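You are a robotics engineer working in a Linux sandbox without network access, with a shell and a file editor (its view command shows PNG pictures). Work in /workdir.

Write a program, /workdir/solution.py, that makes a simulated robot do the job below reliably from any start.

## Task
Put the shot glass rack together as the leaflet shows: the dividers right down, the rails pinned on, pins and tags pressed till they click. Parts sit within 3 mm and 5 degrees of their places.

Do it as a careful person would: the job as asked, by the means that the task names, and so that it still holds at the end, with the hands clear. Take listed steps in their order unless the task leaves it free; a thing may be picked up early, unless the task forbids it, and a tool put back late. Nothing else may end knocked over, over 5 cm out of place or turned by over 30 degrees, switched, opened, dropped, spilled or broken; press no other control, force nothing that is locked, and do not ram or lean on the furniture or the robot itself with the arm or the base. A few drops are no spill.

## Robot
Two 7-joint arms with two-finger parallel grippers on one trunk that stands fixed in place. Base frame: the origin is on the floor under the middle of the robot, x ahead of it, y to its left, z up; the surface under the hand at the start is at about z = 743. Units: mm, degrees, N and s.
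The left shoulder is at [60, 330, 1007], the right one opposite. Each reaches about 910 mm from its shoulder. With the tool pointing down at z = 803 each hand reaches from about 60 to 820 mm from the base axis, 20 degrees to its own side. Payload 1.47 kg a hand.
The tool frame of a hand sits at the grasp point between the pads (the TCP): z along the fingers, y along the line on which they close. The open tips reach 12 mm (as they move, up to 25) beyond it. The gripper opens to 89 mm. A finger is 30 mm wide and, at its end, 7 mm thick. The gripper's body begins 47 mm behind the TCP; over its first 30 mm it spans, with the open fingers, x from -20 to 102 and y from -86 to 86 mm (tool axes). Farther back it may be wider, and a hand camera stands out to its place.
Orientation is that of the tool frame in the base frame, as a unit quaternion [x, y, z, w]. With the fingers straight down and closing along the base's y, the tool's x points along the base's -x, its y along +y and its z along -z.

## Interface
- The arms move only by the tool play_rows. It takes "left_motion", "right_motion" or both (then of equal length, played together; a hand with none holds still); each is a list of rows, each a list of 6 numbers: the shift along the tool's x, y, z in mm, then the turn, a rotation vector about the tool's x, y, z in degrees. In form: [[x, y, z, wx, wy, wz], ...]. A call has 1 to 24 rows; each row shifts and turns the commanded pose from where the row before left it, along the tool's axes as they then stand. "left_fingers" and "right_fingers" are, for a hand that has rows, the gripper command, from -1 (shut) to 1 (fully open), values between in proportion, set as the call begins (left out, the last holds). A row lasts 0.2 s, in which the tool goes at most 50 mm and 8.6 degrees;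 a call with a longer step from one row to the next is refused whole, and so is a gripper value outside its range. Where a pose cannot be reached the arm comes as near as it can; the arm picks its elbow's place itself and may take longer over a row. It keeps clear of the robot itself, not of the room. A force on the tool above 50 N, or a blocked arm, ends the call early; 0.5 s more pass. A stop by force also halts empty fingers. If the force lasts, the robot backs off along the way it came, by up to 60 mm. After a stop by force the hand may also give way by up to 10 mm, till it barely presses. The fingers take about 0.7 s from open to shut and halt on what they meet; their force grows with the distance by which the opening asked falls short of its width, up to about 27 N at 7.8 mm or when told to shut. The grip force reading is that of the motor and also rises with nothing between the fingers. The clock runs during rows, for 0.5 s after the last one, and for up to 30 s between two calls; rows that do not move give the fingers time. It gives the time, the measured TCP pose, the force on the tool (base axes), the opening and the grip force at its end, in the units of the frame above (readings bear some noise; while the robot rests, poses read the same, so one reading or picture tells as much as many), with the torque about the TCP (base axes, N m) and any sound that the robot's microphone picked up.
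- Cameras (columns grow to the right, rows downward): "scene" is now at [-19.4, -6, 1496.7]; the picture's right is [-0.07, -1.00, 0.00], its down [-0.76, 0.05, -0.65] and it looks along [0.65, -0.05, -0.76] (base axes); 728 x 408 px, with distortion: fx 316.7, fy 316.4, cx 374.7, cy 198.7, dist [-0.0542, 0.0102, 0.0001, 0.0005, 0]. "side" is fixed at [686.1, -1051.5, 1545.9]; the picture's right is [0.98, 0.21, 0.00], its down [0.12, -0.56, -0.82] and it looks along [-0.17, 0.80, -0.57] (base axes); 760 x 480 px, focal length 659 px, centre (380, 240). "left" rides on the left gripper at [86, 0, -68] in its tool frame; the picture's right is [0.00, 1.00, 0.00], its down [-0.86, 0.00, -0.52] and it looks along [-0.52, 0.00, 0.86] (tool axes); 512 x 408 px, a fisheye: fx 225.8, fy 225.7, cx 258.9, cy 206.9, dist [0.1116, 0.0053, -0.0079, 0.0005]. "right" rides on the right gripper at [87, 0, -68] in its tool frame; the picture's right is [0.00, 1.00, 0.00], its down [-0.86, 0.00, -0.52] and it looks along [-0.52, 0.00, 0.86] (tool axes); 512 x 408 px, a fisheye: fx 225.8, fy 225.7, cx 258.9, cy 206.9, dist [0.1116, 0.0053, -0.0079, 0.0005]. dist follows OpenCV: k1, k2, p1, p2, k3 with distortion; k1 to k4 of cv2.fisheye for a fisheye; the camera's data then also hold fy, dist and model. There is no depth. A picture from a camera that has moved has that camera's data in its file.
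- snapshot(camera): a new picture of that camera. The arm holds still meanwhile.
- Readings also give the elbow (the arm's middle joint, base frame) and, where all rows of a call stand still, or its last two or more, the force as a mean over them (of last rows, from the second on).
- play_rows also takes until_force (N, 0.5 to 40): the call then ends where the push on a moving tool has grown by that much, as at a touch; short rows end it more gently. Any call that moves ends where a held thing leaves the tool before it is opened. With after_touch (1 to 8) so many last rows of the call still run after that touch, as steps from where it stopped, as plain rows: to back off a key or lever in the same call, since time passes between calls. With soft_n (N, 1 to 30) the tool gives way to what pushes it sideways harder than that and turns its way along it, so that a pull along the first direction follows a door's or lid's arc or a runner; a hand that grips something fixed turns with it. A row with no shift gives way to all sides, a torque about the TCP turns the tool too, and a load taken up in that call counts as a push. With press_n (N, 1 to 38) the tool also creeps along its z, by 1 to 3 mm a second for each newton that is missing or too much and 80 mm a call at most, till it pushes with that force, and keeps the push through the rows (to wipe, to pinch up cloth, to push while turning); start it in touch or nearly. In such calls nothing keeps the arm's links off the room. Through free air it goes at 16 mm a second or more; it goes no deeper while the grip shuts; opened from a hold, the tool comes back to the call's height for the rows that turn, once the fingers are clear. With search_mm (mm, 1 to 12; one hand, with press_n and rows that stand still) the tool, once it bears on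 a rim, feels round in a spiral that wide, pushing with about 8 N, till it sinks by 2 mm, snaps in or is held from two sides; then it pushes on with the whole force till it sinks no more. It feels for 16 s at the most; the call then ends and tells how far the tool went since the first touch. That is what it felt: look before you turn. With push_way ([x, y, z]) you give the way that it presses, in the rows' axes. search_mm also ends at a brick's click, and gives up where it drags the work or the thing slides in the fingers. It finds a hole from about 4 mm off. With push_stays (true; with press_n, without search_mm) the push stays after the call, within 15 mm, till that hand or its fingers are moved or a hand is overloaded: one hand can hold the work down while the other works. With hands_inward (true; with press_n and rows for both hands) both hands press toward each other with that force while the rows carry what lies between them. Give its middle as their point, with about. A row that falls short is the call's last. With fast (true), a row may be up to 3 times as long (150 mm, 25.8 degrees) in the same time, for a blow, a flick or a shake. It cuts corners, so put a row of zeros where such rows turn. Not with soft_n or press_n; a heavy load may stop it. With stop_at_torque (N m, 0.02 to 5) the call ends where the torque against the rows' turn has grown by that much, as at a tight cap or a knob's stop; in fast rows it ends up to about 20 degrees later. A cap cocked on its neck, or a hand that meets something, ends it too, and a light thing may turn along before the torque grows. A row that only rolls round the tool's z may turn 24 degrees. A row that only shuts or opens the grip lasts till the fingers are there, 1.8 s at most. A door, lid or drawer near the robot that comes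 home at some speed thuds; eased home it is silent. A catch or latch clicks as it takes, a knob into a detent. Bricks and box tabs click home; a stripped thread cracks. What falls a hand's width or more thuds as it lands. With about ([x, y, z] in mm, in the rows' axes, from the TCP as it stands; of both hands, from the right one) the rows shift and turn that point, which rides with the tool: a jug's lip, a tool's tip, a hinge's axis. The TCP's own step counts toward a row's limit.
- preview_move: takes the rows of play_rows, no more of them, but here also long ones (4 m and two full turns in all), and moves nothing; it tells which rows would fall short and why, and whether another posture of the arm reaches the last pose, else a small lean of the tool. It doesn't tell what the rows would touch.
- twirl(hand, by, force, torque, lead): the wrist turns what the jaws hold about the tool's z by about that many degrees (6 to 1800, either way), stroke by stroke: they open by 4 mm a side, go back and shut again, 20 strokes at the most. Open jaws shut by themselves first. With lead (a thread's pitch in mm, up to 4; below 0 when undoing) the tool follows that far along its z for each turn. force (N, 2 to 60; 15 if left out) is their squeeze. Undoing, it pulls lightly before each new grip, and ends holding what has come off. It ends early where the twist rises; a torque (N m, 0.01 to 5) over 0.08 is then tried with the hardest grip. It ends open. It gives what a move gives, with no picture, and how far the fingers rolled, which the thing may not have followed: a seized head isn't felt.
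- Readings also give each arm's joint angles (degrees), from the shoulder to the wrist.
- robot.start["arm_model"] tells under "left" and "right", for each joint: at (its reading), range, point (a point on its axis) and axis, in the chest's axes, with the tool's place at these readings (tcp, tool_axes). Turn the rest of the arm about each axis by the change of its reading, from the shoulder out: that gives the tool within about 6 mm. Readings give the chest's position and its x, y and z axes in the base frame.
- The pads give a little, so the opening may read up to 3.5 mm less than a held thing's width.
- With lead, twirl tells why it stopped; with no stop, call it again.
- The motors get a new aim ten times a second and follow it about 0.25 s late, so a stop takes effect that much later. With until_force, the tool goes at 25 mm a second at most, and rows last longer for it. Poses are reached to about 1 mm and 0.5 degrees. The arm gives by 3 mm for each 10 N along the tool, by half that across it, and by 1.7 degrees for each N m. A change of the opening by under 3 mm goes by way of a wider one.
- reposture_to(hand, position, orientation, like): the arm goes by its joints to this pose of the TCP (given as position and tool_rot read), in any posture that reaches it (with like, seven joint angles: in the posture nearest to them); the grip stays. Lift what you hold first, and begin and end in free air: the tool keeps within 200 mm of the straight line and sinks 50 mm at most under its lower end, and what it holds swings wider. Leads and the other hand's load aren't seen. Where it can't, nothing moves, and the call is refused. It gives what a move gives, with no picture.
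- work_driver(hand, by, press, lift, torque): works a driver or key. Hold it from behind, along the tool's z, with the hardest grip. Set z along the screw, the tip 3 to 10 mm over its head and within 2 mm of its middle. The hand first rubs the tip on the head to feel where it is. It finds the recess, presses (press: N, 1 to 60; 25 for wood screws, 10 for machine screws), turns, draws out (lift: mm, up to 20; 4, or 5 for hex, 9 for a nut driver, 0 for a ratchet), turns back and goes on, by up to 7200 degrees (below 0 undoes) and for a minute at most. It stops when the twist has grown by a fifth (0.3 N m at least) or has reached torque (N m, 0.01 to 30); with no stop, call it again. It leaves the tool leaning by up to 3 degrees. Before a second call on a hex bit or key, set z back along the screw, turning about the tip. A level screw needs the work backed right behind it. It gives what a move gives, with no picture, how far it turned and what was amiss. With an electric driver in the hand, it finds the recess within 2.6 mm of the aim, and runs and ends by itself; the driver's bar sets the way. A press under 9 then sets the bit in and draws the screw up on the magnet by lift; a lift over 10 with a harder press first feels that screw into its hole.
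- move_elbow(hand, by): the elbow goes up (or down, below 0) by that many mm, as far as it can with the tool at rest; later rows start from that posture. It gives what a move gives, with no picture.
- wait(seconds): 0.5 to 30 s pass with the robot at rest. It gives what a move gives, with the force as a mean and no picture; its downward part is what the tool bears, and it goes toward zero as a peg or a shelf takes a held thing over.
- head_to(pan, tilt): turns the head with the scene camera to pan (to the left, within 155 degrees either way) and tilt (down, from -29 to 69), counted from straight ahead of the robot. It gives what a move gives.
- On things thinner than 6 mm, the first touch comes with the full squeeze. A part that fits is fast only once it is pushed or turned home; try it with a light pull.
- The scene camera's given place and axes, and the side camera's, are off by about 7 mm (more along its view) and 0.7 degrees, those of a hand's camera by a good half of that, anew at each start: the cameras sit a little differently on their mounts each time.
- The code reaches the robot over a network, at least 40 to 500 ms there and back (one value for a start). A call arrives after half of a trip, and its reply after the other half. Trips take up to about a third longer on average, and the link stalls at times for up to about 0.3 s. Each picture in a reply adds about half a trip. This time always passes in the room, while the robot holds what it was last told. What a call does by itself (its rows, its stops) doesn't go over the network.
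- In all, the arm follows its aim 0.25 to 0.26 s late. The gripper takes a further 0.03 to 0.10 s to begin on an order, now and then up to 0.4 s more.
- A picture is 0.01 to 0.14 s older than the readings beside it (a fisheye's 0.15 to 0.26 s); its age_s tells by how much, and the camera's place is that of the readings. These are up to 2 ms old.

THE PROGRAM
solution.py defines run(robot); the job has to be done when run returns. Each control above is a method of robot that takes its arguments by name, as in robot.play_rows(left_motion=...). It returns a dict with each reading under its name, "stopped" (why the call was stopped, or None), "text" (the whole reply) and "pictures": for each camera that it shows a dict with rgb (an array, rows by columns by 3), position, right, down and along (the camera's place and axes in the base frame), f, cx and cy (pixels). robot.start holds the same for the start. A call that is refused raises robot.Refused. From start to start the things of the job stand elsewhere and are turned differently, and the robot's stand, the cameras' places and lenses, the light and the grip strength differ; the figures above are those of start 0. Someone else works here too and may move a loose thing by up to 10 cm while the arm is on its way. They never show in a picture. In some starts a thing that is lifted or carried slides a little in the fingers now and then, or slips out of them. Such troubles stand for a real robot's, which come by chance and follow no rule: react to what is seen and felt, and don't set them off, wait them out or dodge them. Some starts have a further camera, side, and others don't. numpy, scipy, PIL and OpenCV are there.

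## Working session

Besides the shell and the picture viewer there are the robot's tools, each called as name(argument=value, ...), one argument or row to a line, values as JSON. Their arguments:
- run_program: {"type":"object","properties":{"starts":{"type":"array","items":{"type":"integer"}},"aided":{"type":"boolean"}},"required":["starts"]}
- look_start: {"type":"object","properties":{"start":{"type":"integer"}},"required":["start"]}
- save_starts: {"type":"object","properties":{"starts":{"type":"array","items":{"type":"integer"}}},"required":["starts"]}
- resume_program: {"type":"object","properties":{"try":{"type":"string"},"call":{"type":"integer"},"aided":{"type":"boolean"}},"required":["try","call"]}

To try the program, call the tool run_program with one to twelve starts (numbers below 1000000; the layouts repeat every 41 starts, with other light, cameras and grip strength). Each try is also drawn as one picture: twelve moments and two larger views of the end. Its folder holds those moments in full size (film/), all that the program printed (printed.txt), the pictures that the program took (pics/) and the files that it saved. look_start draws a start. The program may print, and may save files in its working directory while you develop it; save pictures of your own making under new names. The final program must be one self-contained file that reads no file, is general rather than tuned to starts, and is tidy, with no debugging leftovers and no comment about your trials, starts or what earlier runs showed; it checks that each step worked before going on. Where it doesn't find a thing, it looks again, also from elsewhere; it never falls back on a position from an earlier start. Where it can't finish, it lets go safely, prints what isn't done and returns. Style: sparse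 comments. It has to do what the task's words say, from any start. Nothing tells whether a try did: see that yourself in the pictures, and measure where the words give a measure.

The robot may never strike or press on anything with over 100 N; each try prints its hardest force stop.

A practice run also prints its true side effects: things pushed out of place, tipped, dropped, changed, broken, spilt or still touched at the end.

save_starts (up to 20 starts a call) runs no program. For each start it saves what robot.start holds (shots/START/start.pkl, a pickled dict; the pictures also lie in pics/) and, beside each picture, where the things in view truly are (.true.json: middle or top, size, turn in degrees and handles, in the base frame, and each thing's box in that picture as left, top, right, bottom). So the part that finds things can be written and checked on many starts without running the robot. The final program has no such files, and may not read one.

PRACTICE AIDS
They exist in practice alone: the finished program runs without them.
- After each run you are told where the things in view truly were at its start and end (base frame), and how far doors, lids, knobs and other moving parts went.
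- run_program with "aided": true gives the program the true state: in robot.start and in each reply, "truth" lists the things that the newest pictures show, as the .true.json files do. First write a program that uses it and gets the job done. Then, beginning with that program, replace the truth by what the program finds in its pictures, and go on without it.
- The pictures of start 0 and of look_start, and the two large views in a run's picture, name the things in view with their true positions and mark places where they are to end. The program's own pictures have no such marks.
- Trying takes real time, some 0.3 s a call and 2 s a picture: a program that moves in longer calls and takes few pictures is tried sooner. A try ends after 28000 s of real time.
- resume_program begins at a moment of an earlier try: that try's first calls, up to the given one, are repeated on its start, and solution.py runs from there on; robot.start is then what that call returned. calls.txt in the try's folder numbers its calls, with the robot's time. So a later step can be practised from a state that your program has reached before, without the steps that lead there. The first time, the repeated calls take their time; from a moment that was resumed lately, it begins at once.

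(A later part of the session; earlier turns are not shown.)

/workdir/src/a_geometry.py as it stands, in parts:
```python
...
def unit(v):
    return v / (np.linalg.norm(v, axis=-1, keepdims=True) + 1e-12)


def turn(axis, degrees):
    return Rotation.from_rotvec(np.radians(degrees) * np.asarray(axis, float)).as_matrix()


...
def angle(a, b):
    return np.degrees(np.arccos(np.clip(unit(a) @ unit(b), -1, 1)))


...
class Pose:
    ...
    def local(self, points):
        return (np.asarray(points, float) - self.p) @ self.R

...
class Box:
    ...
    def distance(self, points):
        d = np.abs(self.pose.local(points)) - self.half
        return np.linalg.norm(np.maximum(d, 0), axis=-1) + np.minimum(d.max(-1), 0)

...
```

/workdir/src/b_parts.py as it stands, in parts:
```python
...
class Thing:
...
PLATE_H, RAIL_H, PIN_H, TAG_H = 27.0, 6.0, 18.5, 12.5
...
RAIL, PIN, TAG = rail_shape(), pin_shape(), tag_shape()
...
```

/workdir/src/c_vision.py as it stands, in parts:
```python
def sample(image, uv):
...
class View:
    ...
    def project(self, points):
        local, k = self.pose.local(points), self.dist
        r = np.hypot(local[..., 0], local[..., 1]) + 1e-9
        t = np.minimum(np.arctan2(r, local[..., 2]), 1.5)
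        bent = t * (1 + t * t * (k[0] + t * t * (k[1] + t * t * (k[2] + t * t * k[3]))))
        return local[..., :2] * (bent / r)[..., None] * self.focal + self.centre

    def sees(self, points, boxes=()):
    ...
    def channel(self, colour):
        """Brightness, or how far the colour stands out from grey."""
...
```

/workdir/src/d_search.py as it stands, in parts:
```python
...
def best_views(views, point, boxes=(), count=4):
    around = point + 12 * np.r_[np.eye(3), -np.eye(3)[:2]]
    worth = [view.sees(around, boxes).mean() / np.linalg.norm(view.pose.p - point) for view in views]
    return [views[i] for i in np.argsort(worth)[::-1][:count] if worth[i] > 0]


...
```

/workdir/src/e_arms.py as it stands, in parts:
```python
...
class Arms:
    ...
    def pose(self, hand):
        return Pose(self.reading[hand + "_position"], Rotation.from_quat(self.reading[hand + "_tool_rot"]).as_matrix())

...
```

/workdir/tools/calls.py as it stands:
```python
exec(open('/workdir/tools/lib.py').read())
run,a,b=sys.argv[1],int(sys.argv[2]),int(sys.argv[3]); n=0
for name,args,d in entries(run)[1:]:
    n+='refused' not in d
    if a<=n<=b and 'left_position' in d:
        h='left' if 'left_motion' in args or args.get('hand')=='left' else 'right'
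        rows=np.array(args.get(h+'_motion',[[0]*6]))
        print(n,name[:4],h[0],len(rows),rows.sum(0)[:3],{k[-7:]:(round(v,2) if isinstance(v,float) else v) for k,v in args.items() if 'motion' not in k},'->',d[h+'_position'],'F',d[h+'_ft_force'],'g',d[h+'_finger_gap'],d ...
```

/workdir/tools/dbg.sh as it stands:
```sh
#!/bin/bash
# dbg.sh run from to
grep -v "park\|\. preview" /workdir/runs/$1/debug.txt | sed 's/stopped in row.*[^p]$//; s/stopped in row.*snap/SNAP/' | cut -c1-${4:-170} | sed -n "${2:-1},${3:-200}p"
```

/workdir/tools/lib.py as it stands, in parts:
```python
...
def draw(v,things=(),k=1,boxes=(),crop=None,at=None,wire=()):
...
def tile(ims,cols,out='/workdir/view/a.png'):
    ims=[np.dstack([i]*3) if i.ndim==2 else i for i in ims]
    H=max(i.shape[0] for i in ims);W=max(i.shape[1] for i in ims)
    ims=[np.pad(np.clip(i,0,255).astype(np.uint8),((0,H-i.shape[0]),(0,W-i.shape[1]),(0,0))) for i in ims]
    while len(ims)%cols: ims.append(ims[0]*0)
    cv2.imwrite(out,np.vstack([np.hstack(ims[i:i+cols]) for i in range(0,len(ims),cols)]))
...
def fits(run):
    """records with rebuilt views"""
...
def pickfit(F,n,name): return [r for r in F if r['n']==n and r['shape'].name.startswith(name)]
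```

View /workdir/view/a.png

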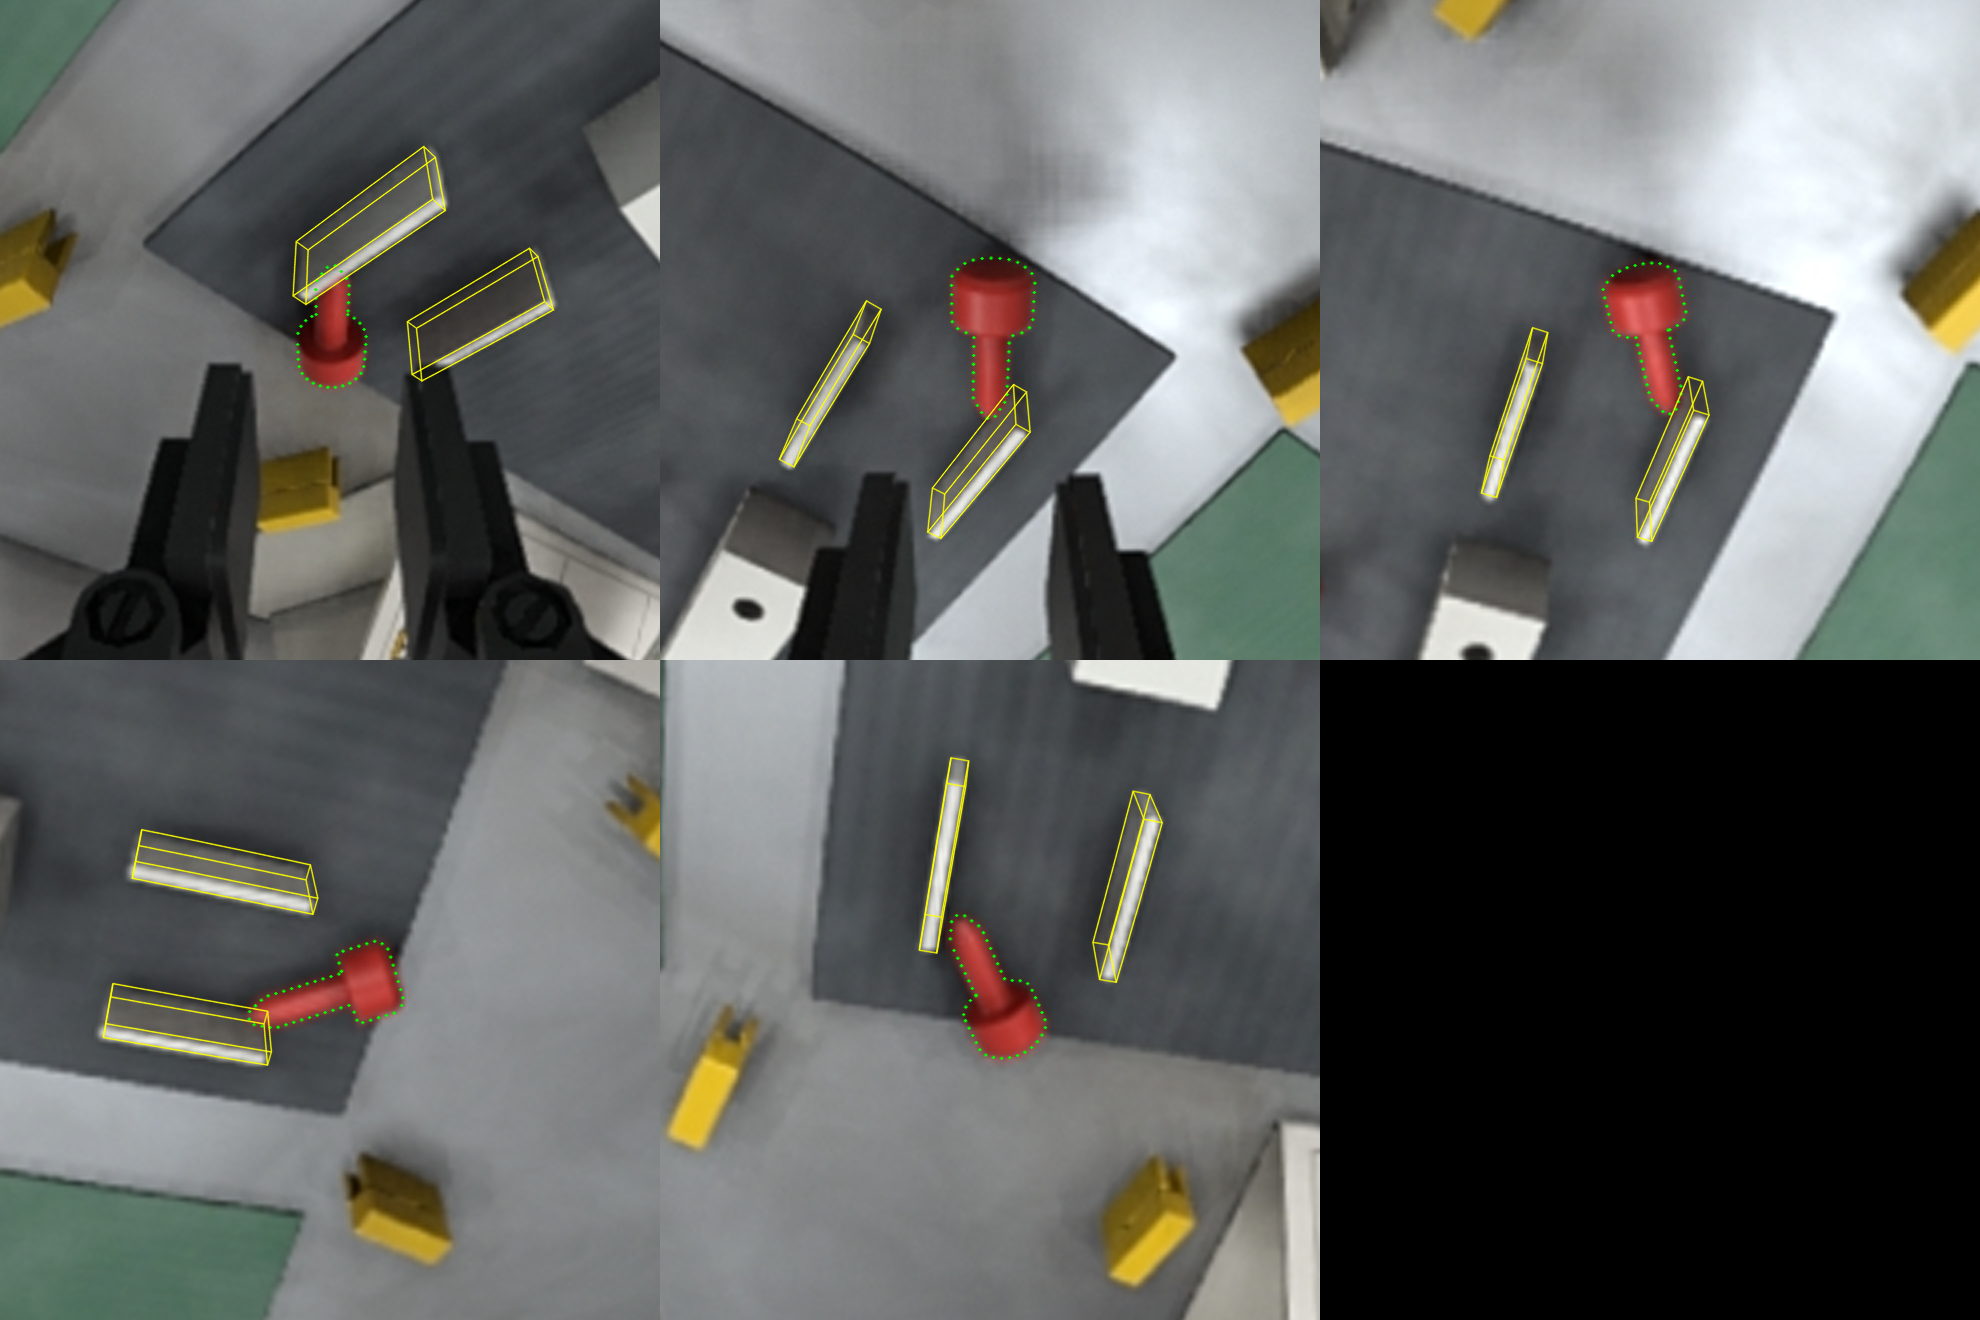

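```bash
cd /workdir && tools/dbg.sh 012_start7 1 900 175 | awk '/FILL 11/{f=1} f' | head -34; echo; echo == 15;  tools/dbg.sh 012_start15 1 900 175 | awk '/FILL 6/{f=1} f' | head -24; echo == 37;  tools/dbg.sh 012_start37 1 900 175 | awk '/FILL 5/{f=1} f' | head -14
```

```text
[#555 p111 975s] FILL 11 tag
[#555 p111 975s]  choose tag [ 752.2 -190.8  755. ] right FIT w 10 gap 26 aside 0 lean 2 yaw 172 cost 5.8
[#559 p112 985s]     recheck tag q0.89 [ 751.9 -190.6  755. ] yaw -6.8 tilt 2.1 | err [-1. -1. -0.] y-98 t0 moved [-0.3  0.2  0.   0.1 -0.   1.7] 0s
[#562 p112 991s]     feel right True rest [ 0.4 -0.9  0.4] F [0.3, -0.7, 1.0]
[#563 p112 993s]     feel right True rest [ 0.   0.1 -0.7] F [1.0, 0.5, 0.2]
[#577 p115 1014s]   search tag 2 2s
[#577 p115 1014s]       tag q0.90 [ 766.7 -250.5  746.2] yaw -5.3 tilt 89.7 | err [-1. -1.  1.] y85 t90
[#577 p115 1014s]       tag q0.88 [ 751.4 -190.9  755.1] yaw 173.5 tilt 0.6 | err [-1.  0.  0.] y-97 t0
[#577 p115 1014s] PRINT Trying again: the grasp missed the tag.
[#577 p115 1014s] FILL 11 tag
[#577 p115 1014s]  choose tag [ 751.4 -190.9  755.1] right FIT w 10 gap 26 aside 0 lean 15 yaw 174 cost 5.8
[#582 p116 1025s]     recheck tag q0.89 [ 751.8 -191.   755.2] yaw 173.2 tilt 0.5 | err [-0.  0.  0.] y-97 t0 moved [ 0.4 -0.1  0.1  0.1  0.  -0.3] 0s
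[#584 p116 1029s]     feel right True rest [-0.3 -0.7 -0.2] F [0.0, 0.4, -0.6]
[#585 p116 1031s]     feel right True rest [-0.7  0.   0.2] F [-0.1, 1.1, 1.1]
[#598 p119 1051s]   search tag 2 2s
[#598 p119 1051s]       tag q0.90 [ 766.9 -250.4  746.3] yaw -5.1 tilt 90.3 | err [-1. -0.  1.] y85 t90
[#598 p119 1051s]       tag q0.87 [ 751.3 -190.7  755.4] yaw 173.5 tilt 0.6 | err [-1.  0.  0.] y-97 t0
[#598 p119 1051s] PRINT Trying again: the grasp missed the tag.
[#598 p119 1051s] FILL 11 tag
[#598 p119 1051s]  choose tag [ 751.3 -190.7  755.4] right FIT w 10 gap 26 aside 0 lean 1 yaw -6 cost 6.7
[#601 p120 1056s]     recheck tag q0.92 [ 751.1 -190.8  755.4] yaw 172.5 tilt 0.7 | err [-1.  0.  0.] y-97 t0 moved [-0.2 -0.  -0.  -0.1  0.  -1. ] 0s
[#604 p120 1061s]     feel right True rest [-0.8  0.6  0.2] F [-0.4, 0.4, -0.3]
[#605 p120 1063s]     feel right True rest [ 0.7 -0.8  0.7] F [-0.9, 0.6, 0.5]
[#619 p123 1088s]   search tag 2 2s
[#619 p123 1088s]       tag q0.90 [ 766.9 -250.8  746.1] yaw -5.0 tilt 88.3 | err [-1. -1.  1.] y85 t90
[#619 p123 1088s]       tag q0.87 [ 751.1 -190.8  755.2] yaw -5.2 tilt 1.6 | err [-1.  0.  0.] y-97 t0
[#619 p123 1088s] PRINT Trying again: the grasp missed the tag.
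[#619 p123 1088s] FILL 11 tag
[#619 p123 1088s]  choose tag [ 751.1 -190.8  755.2] right FIT w 10 gap 26 aside 0 lean 30 yaw 175 cost 6.7
[#623 p124 1097s]     recheck tag q0.95 [ 751.6 -190.9  755.2] yaw -7.0 tilt 1.6 | err [-0.  0.  0.] y-97 t0 moved [ 0.5 -0.1  0.1  0.  -0.  -1.8] 0s
[#626 p124 1103s]     feel right True rest [-0.8 -0.6  0.9] F [-0.4, -0.1, 0.3]
[#627 p124 1105s]     feel right True rest [ 0.6 -0.3 -0.1] F [-1.3, 0.0, -0.1]
[#640 p127 1125s]   search tag 2 2s
[#640 p127 1125s]       tag q0.89 [ 766.9 -250.6  746.1] yaw -4.6 tilt 89.4 | err [-1. -1.  1.] y85 t90

== 15
[#316 p71 634s] FILL 6 rail
[#316 p71 634s]  choose rail [ 672.6 -284.3  748.9] right FIT w 19 gap 35 aside 0 lean 0 yaw 176 cost 8.3
[#319 p72 639s]     recheck rail q0.96 [ 672.5 -284.2  748.9] yaw 175.8 tilt 0.1 | err [ 1. -0. -0.] y-4 t0 moved [-0.1  0.1  0.  -0.  -0.1  0. ] 0s
[#321 p72 644s]     feel right True rest [-0.7  0.3 -0.4] F [-0.2, -1.0, 0.7]
[#322 p72 646s]     feel right True rest [-0.4 -1.   0.2] F [0.4, -0.8, 0.3]
[#336 p75 668s]   search rail 1 1s
[#336 p75 668s]       rail q0.95 [ 671.7 -289.4  749. ] yaw -2.3 tilt 0.1 | err [ 1. -0.  0.] y-2 t0
[#336 p75 668s] PRINT Trying again: the grasp missed the rail.
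[#336 p75 668s] FILL 6 rail
[#336 p75 668s]  choose rail [ 671.7 -289.4  749. ] right FIT w 19 gap 35 aside 0 lean 15 yaw 178 cost 7.6
[#340 p76 677s]     recheck rail q0.97 [ 670.8 -289.3  749.1] yaw -2.2 tilt 0.2 | err [-0. -0.  0.] y-2 t0 moved [-0.9  0.1  0.   0.   0.   0.1] 0s
[#342 p76 682s]     feel right True rest [-1.1 -0.4  1.1] F [0.6, -0.2, 0.3]
   . #343 right [759.8, -293.3, 770.7] F [1.0, -0.6, 0.5] gap 34.7 
[#343 p76 684s]     feel right False rest [ 0.5  0.6 -2.3] F [1.0, -0.6, 0.5]
[#356 p79 701s]   search rail 1 1s
[#356 p79 701s]       rail q0.95 [ 671.8 -289.7  749. ] yaw -2.2 tilt 0.2 | err [ 1. -1.  0.] y-2 t0
[#356 p79 701s] PRINT Trying again: the grasp missed the rail.
[#356 p79 701s] FILL 6 rail
[#356 p79 701s]  choose rail [ 671.8 -289.7  749. ] right FIT w 19 gap 35 aside 0 lean 0 yaw -2 cost 8.9
[#359 p80 704s]     recheck rail q0.98 [ 671.3 -289.2  749. ] yaw -2.2 tilt 0.1 | err [ 0. -0.  0.] y-2 t0 moved [-0.5  0.5  0.  -0.  -0.   0. ] 0s
[#362 p80 711s]     feel right True rest [0.2 0.1 1.1] F [-0.7, 0.6, 0.6]
[#363 p80 712s]     feel right True rest [-0.1 -0.4 -0.1] F [-0.6, -0.1, -1.4]
[#378 p83 743s]   search rail 1 1s
[#378 p83 743s]       rail q0.91 [ 671.4 -289.7  749.1] yaw 177.8 tilt 0.2 | err [ 0. -1.  0.] y-2 t0
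== 37
[#233 p47 387s] FILL 5 rail
[#233 p47 387s]  choose rail [ 605.8 -108.   749. ] right FIT w 19 gap 35 aside 0 lean 0 yaw 180 cost 3.4
[#236 p48 391s]     recheck rail q0.98 [ 605.2 -108.5  748.9] yaw -0.3 tilt 0.1 | err [ 0. -0. -0.] y0 t0 moved [-0.6 -0.5 -0.   0.  -0.4 -0. ] 0s
[#238 p48 396s]     feel right True rest [0.4 0.3 0.2] F [0.2, -0.1, 0.5]
[#239 p48 398s]     feel right True rest [ 0.4 -0.6 -0.2] F [0.1, 0.9, 0.4]
[#243 p48 404s]  picked True gap 19.1
[#250 p50 412s]   watch {'left': (array([400., 429., 980.]), 70), 'right': (array([443.,  -3., 855.]), -90)}
[#250 p50 412s]     locate_rack rack q0.91 [358.3  -3.1 740.2] yaw 90.2 tilt 0.1 | err [ 0. -0.  0.] y-90 t0 moved [-0.3  0.   0.2 -0.  -0.1  0.1] 0s
[#250 p50 412s]     measure_load rail q0.88 [444.5  -2.8 831.4] yaw 90.1 tilt 0.5 | err [ 2.  0. -1.] y90 t1 moved [-0.7  1.1  0.3 -0.   0.2  0. ] 0s
   . #256 right [442.1, -2.8, 829.6] F [-0.7, 0.5, 0.6] gap 19.1 
[#256 p50 423s]     feel right False rest [ 0.1  0.3 -3.7] F [-0.7, 0.5, 0.6]
[#260 p52 426s]     locate_rack rack q0.92 [358.4  -2.9 740.1] yaw 90.2 tilt 0.0 | err [0. 0. 0.] y-90 t0 moved [ 0.2 -0.1  0.1 -0.  -0.  -0. ] 0s
[#260 p52 426s]     misplacement rail q0.98 [443.   -3.4 805.5] yaw 90.1 tilt 0.0 | err [ 1. -0. -1.] y90 t0 moved [-0.7  0.4 -0.6  0.   0.1 -0.1] 0s
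[#260 p52 426s] FILL 6 rail
```

```bash
cd /workdir && python3 tools/calls.py 012_start7 563 567;  python3 tools/calls.py 012_start15 322 326; python3 tools/calls.py 012_start15 343 346;  tools/dbg.sh 012_start37 1 900 175 | awk '/FILL 6/{f=1} f' | head -10;  tools/dbg.sh 012_start37 1 900 175 | awk '/FILL 12/{f=1} f' | head -44; cat > /tmp/v.py <<'E'
exec(open('/workdir/tools/lib.py').read())
ims=[]
for run,n,name,k,crop in (('012_start7',577,'tag',4,250),('012_start15',336,'rail',2,250)):
  F=fits(run)
  r=pickfit(F,n,name)[0]
  for v in r['views']: ims.append(draw(v,r['result'][-1:],k=k,wire=[b for b in r['boxes'] if b.distance(r['result'][-1].pose.p)<60],crop=crop))
tile(ims,3)
E
python3 /tmp/v.py
```

```text
563 play r 5 [0.5 0.8 4.6] {'l_force': 4} -> [752.0, -189.7, 781.7] F [1.0, 0.5, 0.2] g 25.6 0.1  
564 play r 3 [0. 0. 0.] {'fingers': -1.0} -> [751.5, -192.1, 782.0] F [-1.7, -3.5, 0.7] g 13.6 25.6  
565 play r 3 [0. 0. 0.] {'fingers': -1.0} -> [751.5, -192.2, 782.0] F [-2.2, -3.2, 1.3] g 13.6 26.6  
566 play r 3 [0. 0. 0.] {'fingers': -0.42} -> [751.4, -192.2, 781.9] F [0.0, 0.9, 0.9] g 26.1 0.1  
567 play r 6 [  0.   0. -55.] {} -> [751.4, -187.5, 836.5] F [0.5, 1.2, -0.7] g 26.1 0.0  
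322 play r 6 [-0.7 -0.3  5.4] {'l_force': 4} -> [767.6, -290.2, 771.7] F [0.4, -0.8, 0.3] g 35.3 0.1  
323 play r 3 [0. 0. 0.] {'fingers': -1.0} -> [767.4, -294.8, 772.9] F [-0.6, -6.0, 2.1] g 23.7 28.3  
324 play r 3 [0. 0. 0.] {'fingers': -1.0} -> [767.4, -294.8, 772.9] F [-1.2, -6.3, 1.1] g 23.7 27.8  
325 play r 3 [0. 0. 0.] {'fingers': -0.21} -> [767.2, -294.8, 773.0] F [0.1, -0.3, 0.8] g 34.9 0.0  
326 play r 6 [ -0.   0. -55.] {} -> [767.6, -290.9, 827.9] F [0.0, 0.7, -0.7] g 34.9 0.0  
343 play r 8 [-0.8  0.4  7.8] {'l_force': 4} -> [759.8, -293.3, 770.7] F [1.0, -0.6, 0.5] g 34.7 0.1 stopped in row 8 (right hand): the force on the tool changed 
344 play r 3 [0. 0. 0.] {'fingers': -1.0} -> [759.7, -294.8, 771.1] F [0.1, -2.8, 2.1] g 22.6 28.2  
345 play r 3 [0. 0. 0.] {'fingers': -1.0} -> [759.7, -294.8, 771.1] F [-0.6, -3.0, 0.8] g 22.6 28.2  
346 play r 3 [0. 0. 0.] {'fingers': -0.21} -> [759.8, -292.4, 770.8] F [0.0, 0.5, 1.4] g 35.0 0.4  
[#260 p52 426s] FILL 6 rail
[#260 p52 426s]  choose rail [ 627.3 -178.9  749.2] right FIT w 19 gap 29 aside 0 lean 0 yaw -179 cost 7.6
[#263 p53 432s]     recheck rail q0.96 [ 626.8 -179.3  749.1] yaw -178.7 tilt 0.4 | err [ 1. -0.  0.] y1 t0 moved [-0.5 -0.4 -0.1  0.  -0.4  0.1] 0s
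[#265 p53 436s]     feel right True rest [-1.   0.  -1.4] F [-0.6, 0.4, 1.3]
   . #266 right [722.5, -177.2, 778.3] F [0.3, -0.6, 0.5] gap 29.5 
[#266 p53 437s]     feel right False rest [-0.7 -0.  -6.3] F [0.3, -0.6, 0.5]
[#277 p56 450s]   search rail 1 1s
[#277 p56 450s]       rail q0.97 [ 627.3 -179.2  748.8] yaw 1.3 tilt 0.2 | err [ 1. -0. -0.] y1 t0
[#277 p56 450s] PRINT Trying again: the grasp missed the rail.
[#277 p56 450s] FILL 6 rail
[#536 p110 880s] FILL 12 tag
[#536 p110 880s]  choose tag [ 732.3 -294.3  752.6] right PASS w 10 gap 26 aside 0 lean 1 yaw -92 cost 8.5
[#539 p111 886s]     recheck tag q0.84 [ 732.2 -294.5  752.6] yaw 87.4 tilt 178.9 | err [ 1. -1.  1.] y-3 t0 moved [-0.2 -0.2 -0.  -0.   0.1 -0.7] 0s
[#541 p111 890s]     feel right True rest [0.4 0.6 0.4] F [-1.0, 0.8, 0.4]
[#542 p111 892s]     feel right True rest [ 0.2 -0.7 -0.1] F [-0.8, 1.1, -1.0]
[#546 p111 898s]  picked True gap 10.1
[#546 p111 898s]  pass_on right
[#554 p113 912s]     measure_load tag q0.66 [531.8   0.2 991.1] yaw 46.7 tilt 89.4 | err [1. 0. 1.] y180 t90 moved [-0.  -0.3  0.1 -0.  -0.3 -0.5] 3s
[#556 p113 921s]     feel left True rest [ 0.3 -0.1  0.1] F [-0.7, -0.2, 0.1]
[#562 p115 927s]     measure_load tag q0.82 [531.8   0.2 990.6] yaw 47.8 tilt 88.9 | err [1. 0. 1.] y-180 t90 moved [-0.4 -0.3  0.   0.4 -0.3  0.3] 0s
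[#568 p117 935s]   watch {'left': (array([360., 113., 866.]), -180), 'right': (array([340.,   4., 936.]), 80)}
[#568 p117 935s]     locate_rack rack q0.85 [359.9  -8.8 740. ] yaw 90.2 tilt 0.0 | err [ 1.  0. -0.] y-90 t0 moved [-0.4 -0.4 -0.  -0.   0.   0.1] 0s
[#568 p117 935s]     measure_load tag q0.87 [359.7 112.7 837.8] yaw 179.9 tilt 1.0 | err [ 1. -0.  1.] y-90 t178 moved [-0.3  0.1 -0.7 -0.2  0.7  0. ] 0s
   . #570 left [360.5, 112.5, 841.6] F [-0.6, 0.8, 0.1] gap 10.1 
[#570 p117 939s]     feel left False rest [-0.3  0.6 -9.7] F [-0.6, 0.8, 0.1]
[#570 p117 939s]  grope
[#572 p117 958s] PRINT Trying again: the tag did not go in.
[#572 p117 958s] FILL 12 tag
[#576 p119 960s]   watch {'left': (array([360., 113., 864.]), -180), 'right': (array([340.,   4., 936.]), 80)}
[#576 p119 960s]     locate_rack rack q0.85 [359.9  -8.7 739.8] yaw 90.2 tilt 0.0 | err [ 1.  0. -0.] y-90 t0 moved [ 0.1 -0.1 -0.2 -0.   0.  -0. ] 0s
[#576 p119 960s]     measure_load tag q0.91 [358.7 113.3 836. ] yaw -179.8 tilt 0.8 | err [-0.  0.  1.] y-89 t180 moved [-0.8 -0.1 -0.1 -0.   1.  -0.1] 0s
   . #578 left [362.1, 113.3, 841.3] F [-1.1, 0.8, 0.2] gap 10.1 
[#578 p119 964s]     feel left False rest [-0.7 -0.2 -9.6] F [-1.1, 0.8, 0.2]
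[#578 p119 964s]  grope
[#580 p119 983s] PRINT Trying again: the tag did not go in.
[#580 p119 983s]  lay_aside left
[#583 p119 989s]     feel left True rest [0.  0.7 0.6] F [-0.3, -0.3, 0.3]
   . #584 left [562.3, 99.1, 784.8] F [0.1, 0.0, 1.0] gap 10.1 
[#584 p119 992s]     feel left False rest [ -1.5   0.4 -14.5] F [0.1, 0.0, 1.0]
[#595 p122 1004s]   search tag 1 1s
[#595 p122 1004s]       tag q0.89 [562.2  99.3 756.9] yaw 150.5 tilt 1.6 
[#595 p122 1004s] FILL 12 tag
[#595 p122 1004s]  choose tag [562.2  99.3 756.9] left FIT w 10 gap 26 aside 0 lean 0 yaw 150 cost 3.1
[#598 p123 1011s]     recheck tag q0.75 [561.8  99.1 757. ] yaw 150.5 tilt 1.6  moved [-0.4 -0.2  0.1 -0.1  0.1  0. ] 0s
[#600 p123 1015s]     feel left True rest [-0.3 -0.2 -0.6] F [0.2, 0.6, -1.1]
[#601 p123 1017s]     feel left True rest [-0.4  0.7 -0.1] F [0.4, 0.7, -0.7]
[#605 p123 1023s]  picked True gap 9.9
[#609 p125 1026s]   watch {'left': (array([360., 113., 861.]), -180), 'right': (array([340.,   4., 936.]), 80)}
[#609 p125 1026s]     locate_rack rack q0.83 [359.8  -8.9 740. ] yaw 90.2 tilt 0.0 | err [-0. -1. -0.] y-90 t0 moved [-0.1  0.2 -0.  -0.   0.   0. ] 0s
[#609 p125 1026s]     measure_load tag q0.90 [359.8 113.4 834.2] yaw -179.5 tilt 0.8 | err [-0.  0.  0.] y-90 t178 moved [-0.6 -0.1  0.2  0.1  0.8 -0.2] 0s
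   . #611 left [360.7, 112.5, 840.1] F [0.2, 0.6, 0.9] gap 9.9 
[#611 p125 1030s]     feel left False rest [ -0.5   0.5 -10.2] F [0.2, 0.6, 0.9]
[#611 p125 1030s]  grope
[#613 p125 1049s] PRINT Trying again: the tag did not go in.
```

View /workdir/view/a.png

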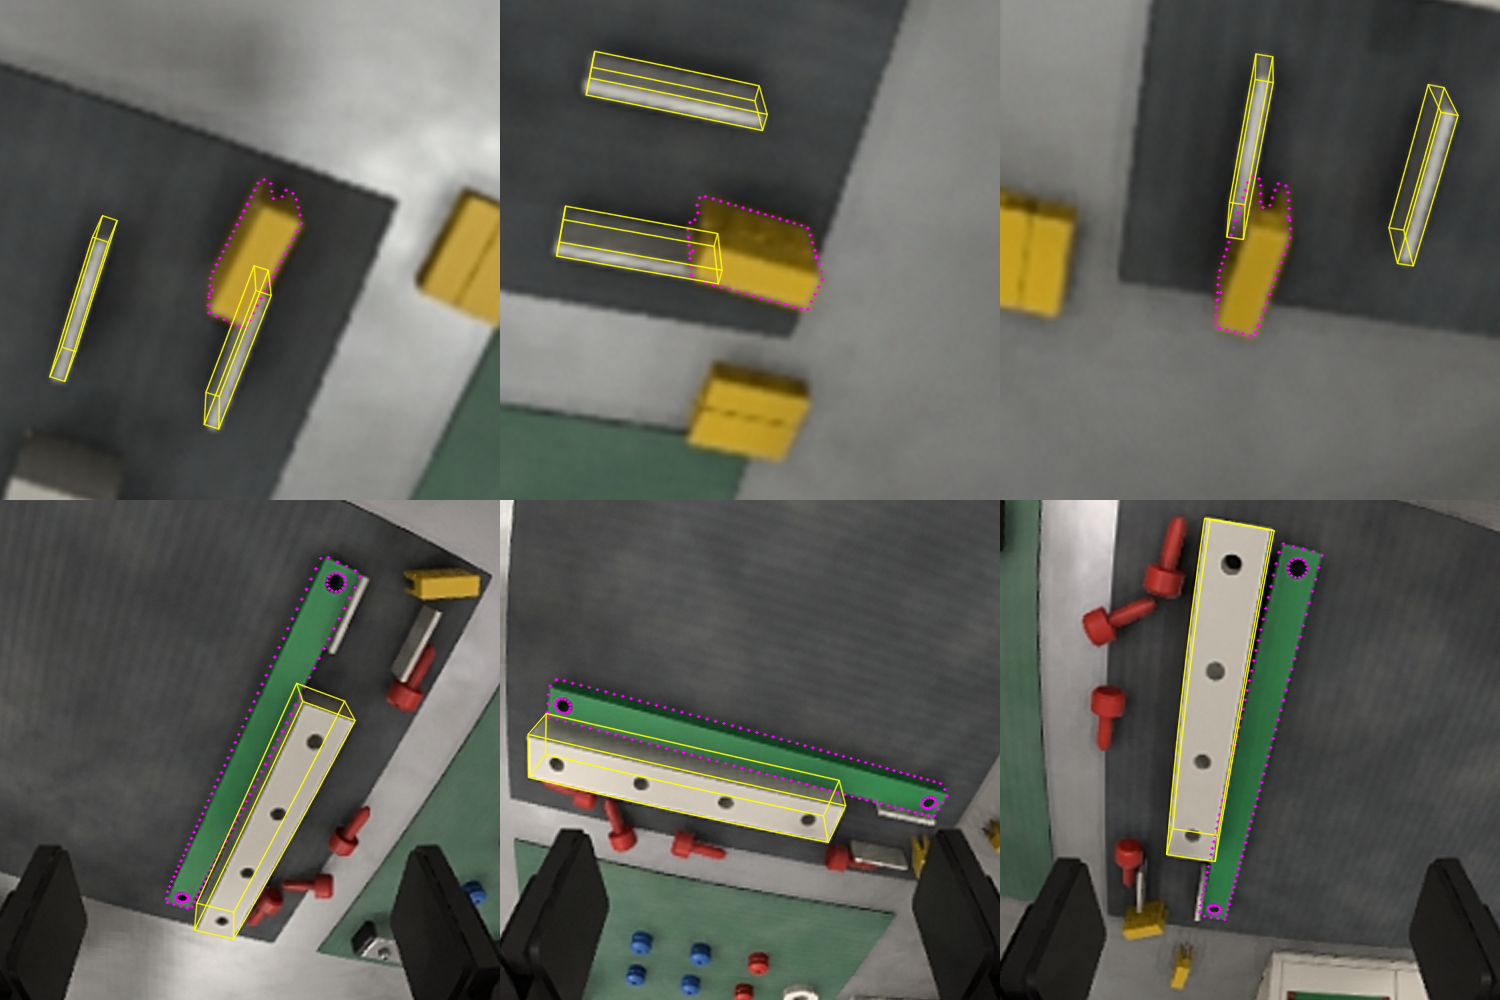

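```bash
cd /workdir && cat > /tmp/v.py <<'E'
exec(open('/workdir/tools/lib.py').read())
def cues(view,thing,boxes):
    eye=unit(thing.pose.local(view.pose.p)); out={}
    def light(points):
        points=thing.pose(points)
        if view.sees(points,boxes).mean()<.9: return None
        return np.log(sample(view.channel('light'),view.project(points)))
    side=np.sign(eye[1])
    if abs(eye[1])>.3:
        L=light([[[[x,5*side,s*z] for x in range(-10,11,2)] for z in np.arange(1,4.1,.5)] for s in (1,-1)])
        if L is not None: u,l=L.mean(2); out['seam']=np.ptp(u)-np.ptp(l)
    if abs(eye[2])>.35:
        L=light([[[x,y,TAG_H*np.sign(eye[2])] for x in range(-10,11,2)] for y in np.arange(-3,3.1,.75)])
        if L is not None: out['cap' if eye[2]>0 else 'legs']=np.ptp(L.mean(1))
    if abs(eye[0])>.35:
        L=light([[[[15*np.sign(eye[0]),y,s*z] for z in np.arange(5,10.1,1)] for y in np.arange(-3,3.1,.75)] for s in (1,-1)])
        if L is not None: u,l=L.mean(2); out['end']=np.ptp(l)-np.ptp(u)
    return out
res=collections.defaultdict(list); ims=[]
for run in sorted(glob.glob('/workdir/runs/01[12]*')):
    run=run.split('/')[-1]; seen=0
    for r in fits(run):
        if r['shape'] is not TAG: continue
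        if r['kind']=='search':
            seen+=1
            if seen>2: continue
        for th in r['result']:
            T=[t for v in r['views'] for t in v.truth or [] if t['name']=='rack tag' and np.linalg.norm(th.pose.p-t['centre'])<4]
            if not T or th.quality<.6: continue
            t=T[0]; 
            if abs(angle(th.pose.R[:,2],Z)-t['tilt'])>90: th=Thing(TAG,th.pose@Pose(R=turn(X,180))); print(run,r['n'],'flipped')
            V=best_views(r['views'],th.pose.p,r['boxes'])
            C=[cues(v,th,r['boxes']) for v in V]
            kind=('lie' if t['tilt']>60 else 'up')+('S' if r['kind']=='search' else 'R' if len(V)==1 else 'H')
            for c in C:
                for k,x in c.items(): res[kind,k].append(x)
            if kind=='lieS': print(run,r['n'],[{k:round(float(x),2) for k,x in c.items()} for c in C])
np.set_printoptions(precision=2)
for k in sorted(res): print(k,len(res[k]),np.percentile(res[k],[0,5,25,50,75,95,100]))
E
python3 /tmp/v.py
```

```text
011_start22 54 [{'seam': 0.08}, {'seam': 0.04, 'end': -0.28}, {'seam': 0.08, 'end': -0.23}, {'seam': -0.01, 'end': -0.33}]
011_start22 420 [{'seam': 0.05, 'legs': 0.37, 'end': -0.14}, {'seam': 0.13}, {'seam': 0.09, 'legs': 0.17}]
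011_start5 53 [{'seam': 0.07}, {'seam': 0.0, 'legs': 0.15, 'end': -0.12}, {'seam': 0.06, 'end': -0.14}, {'seam': 0.0, 'legs': 0.15, 'end': -0.05}]
011_start5 53 [{'seam': 0.07, 'end': -0.22}, {'seam': 0.0, 'legs': 0.08}, {'seam': 0.01, 'legs': 0.07}]
011_start5 502 [{'seam': 0.14, 'cap': 0.26}, {'seam': 0.1, 'end': -0.03}, {'seam': 0.02, 'legs': 0.19}]
011_start8 91 [{'seam': 0.09}, {'seam': 0.02, 'cap': 0.45}, {'seam': -0.0, 'cap': 0.36, 'end': -0.3}, {}]
011_start8 501 [{'seam': 0.06, 'end': -0.26}, {'seam': 0.03, 'cap': 0.33}, {'seam': 0.07, 'end': -0.03}]
012_start37 53 flipped
012_start37 539 flipped
012_start37 568 flipped
012_start37 576 flipped
012_start37 609 flipped
012_start37 617 flipped
012_start37 650 flipped
012_start37 658 flipped
012_start37 691 flipped
012_start37 699 flipped
012_start37 735 flipped
012_start37 743 flipped
012_start37 777 flipped
012_start37 785 flipped
012_start7 54 [{'seam': 0.09, 'cap': 0.35}, {'seam': 0.03, 'cap': 0.49, 'end': -0.36}, {'seam': -0.0, 'end': -0.34}]
012_start7 577 [{'seam': 0.05, 'end': -0.18}, {'seam': 0.06, 'cap': 0.29}, {'seam': 0.03, 'cap': 0.4, 'end': -0.08}]
('lieH', 'end') 2 [-1.45 -1.39 -1.13 -0.82 -0.51 -0.26 -0.19]
('lieH', 'legs') 1 [0.01 0.01 0.01 0.01 0.01 0.01 0.01]
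('lieR', 'cap') 1 [1.14 1.14 1.14 1.14 1.14 1.14 1.14]
('lieR', 'end') 1 [-1.03 -1.03 -1.03 -1.03 -1.03 -1.03 -1.03]
('lieR', 'legs') 7 [0.08 0.08 0.14 0.2  0.26 0.32 0.34]
('lieR', 'seam') 9 [-0.01 -0.    0.01  0.07  0.09  0.12  0.13]
('lieS', 'cap') 8 [0.26 0.27 0.32 0.36 0.42 0.48 0.49]
('lieS', 'end') 16 [-0.36 -0.34 -0.29 -0.2  -0.11 -0.03 -0.03]
('lieS', 'legs') 7 [0.07 0.07 0.11 0.15 0.18 0.32 0.37]
('lieS', 'seam') 29 [-0.01 -0.    0.02  0.05  0.08  0.12  0.14]
('upH', 'cap') 119 [0.   0.   0.02 0.03 0.06 0.09 0.23]
('upH', 'end') 8 [0.38 0.41 0.49 0.56 0.63 0.96 1.08]
('upH', 'legs') 7 [0.31 0.31 0.32 0.43 0.51 1.   1.2 ]
('upH', 'seam') 79 [-0.04 -0.02 -0.01  0.    0.02  0.07  0.7 ]
('upR', 'cap') 48 [0.01 0.01 0.01 0.02 0.03 0.1  0.21]
('upR', 'end') 21 [0.1  0.13 0.47 0.53 0.6  0.66 0.68]
('upR', 'legs') 2 [0.42 0.44 0.49 0.55 0.61 0.67 0.68]
('upR', 'seam') 6 [-0.04 -0.03  0.    0.02  0.1   0.47  0.58]
('upS', 'cap') 123 [0.01 0.01 0.03 0.04 0.08 0.12 0.18]
('upS', 'end') 58 [-0.04 -0.    0.1   0.15  0.28  0.62  0.78]
('upS', 'seam') 61 [-0.06 -0.04 -0.02 -0.    0.01  0.02  0.03]
```

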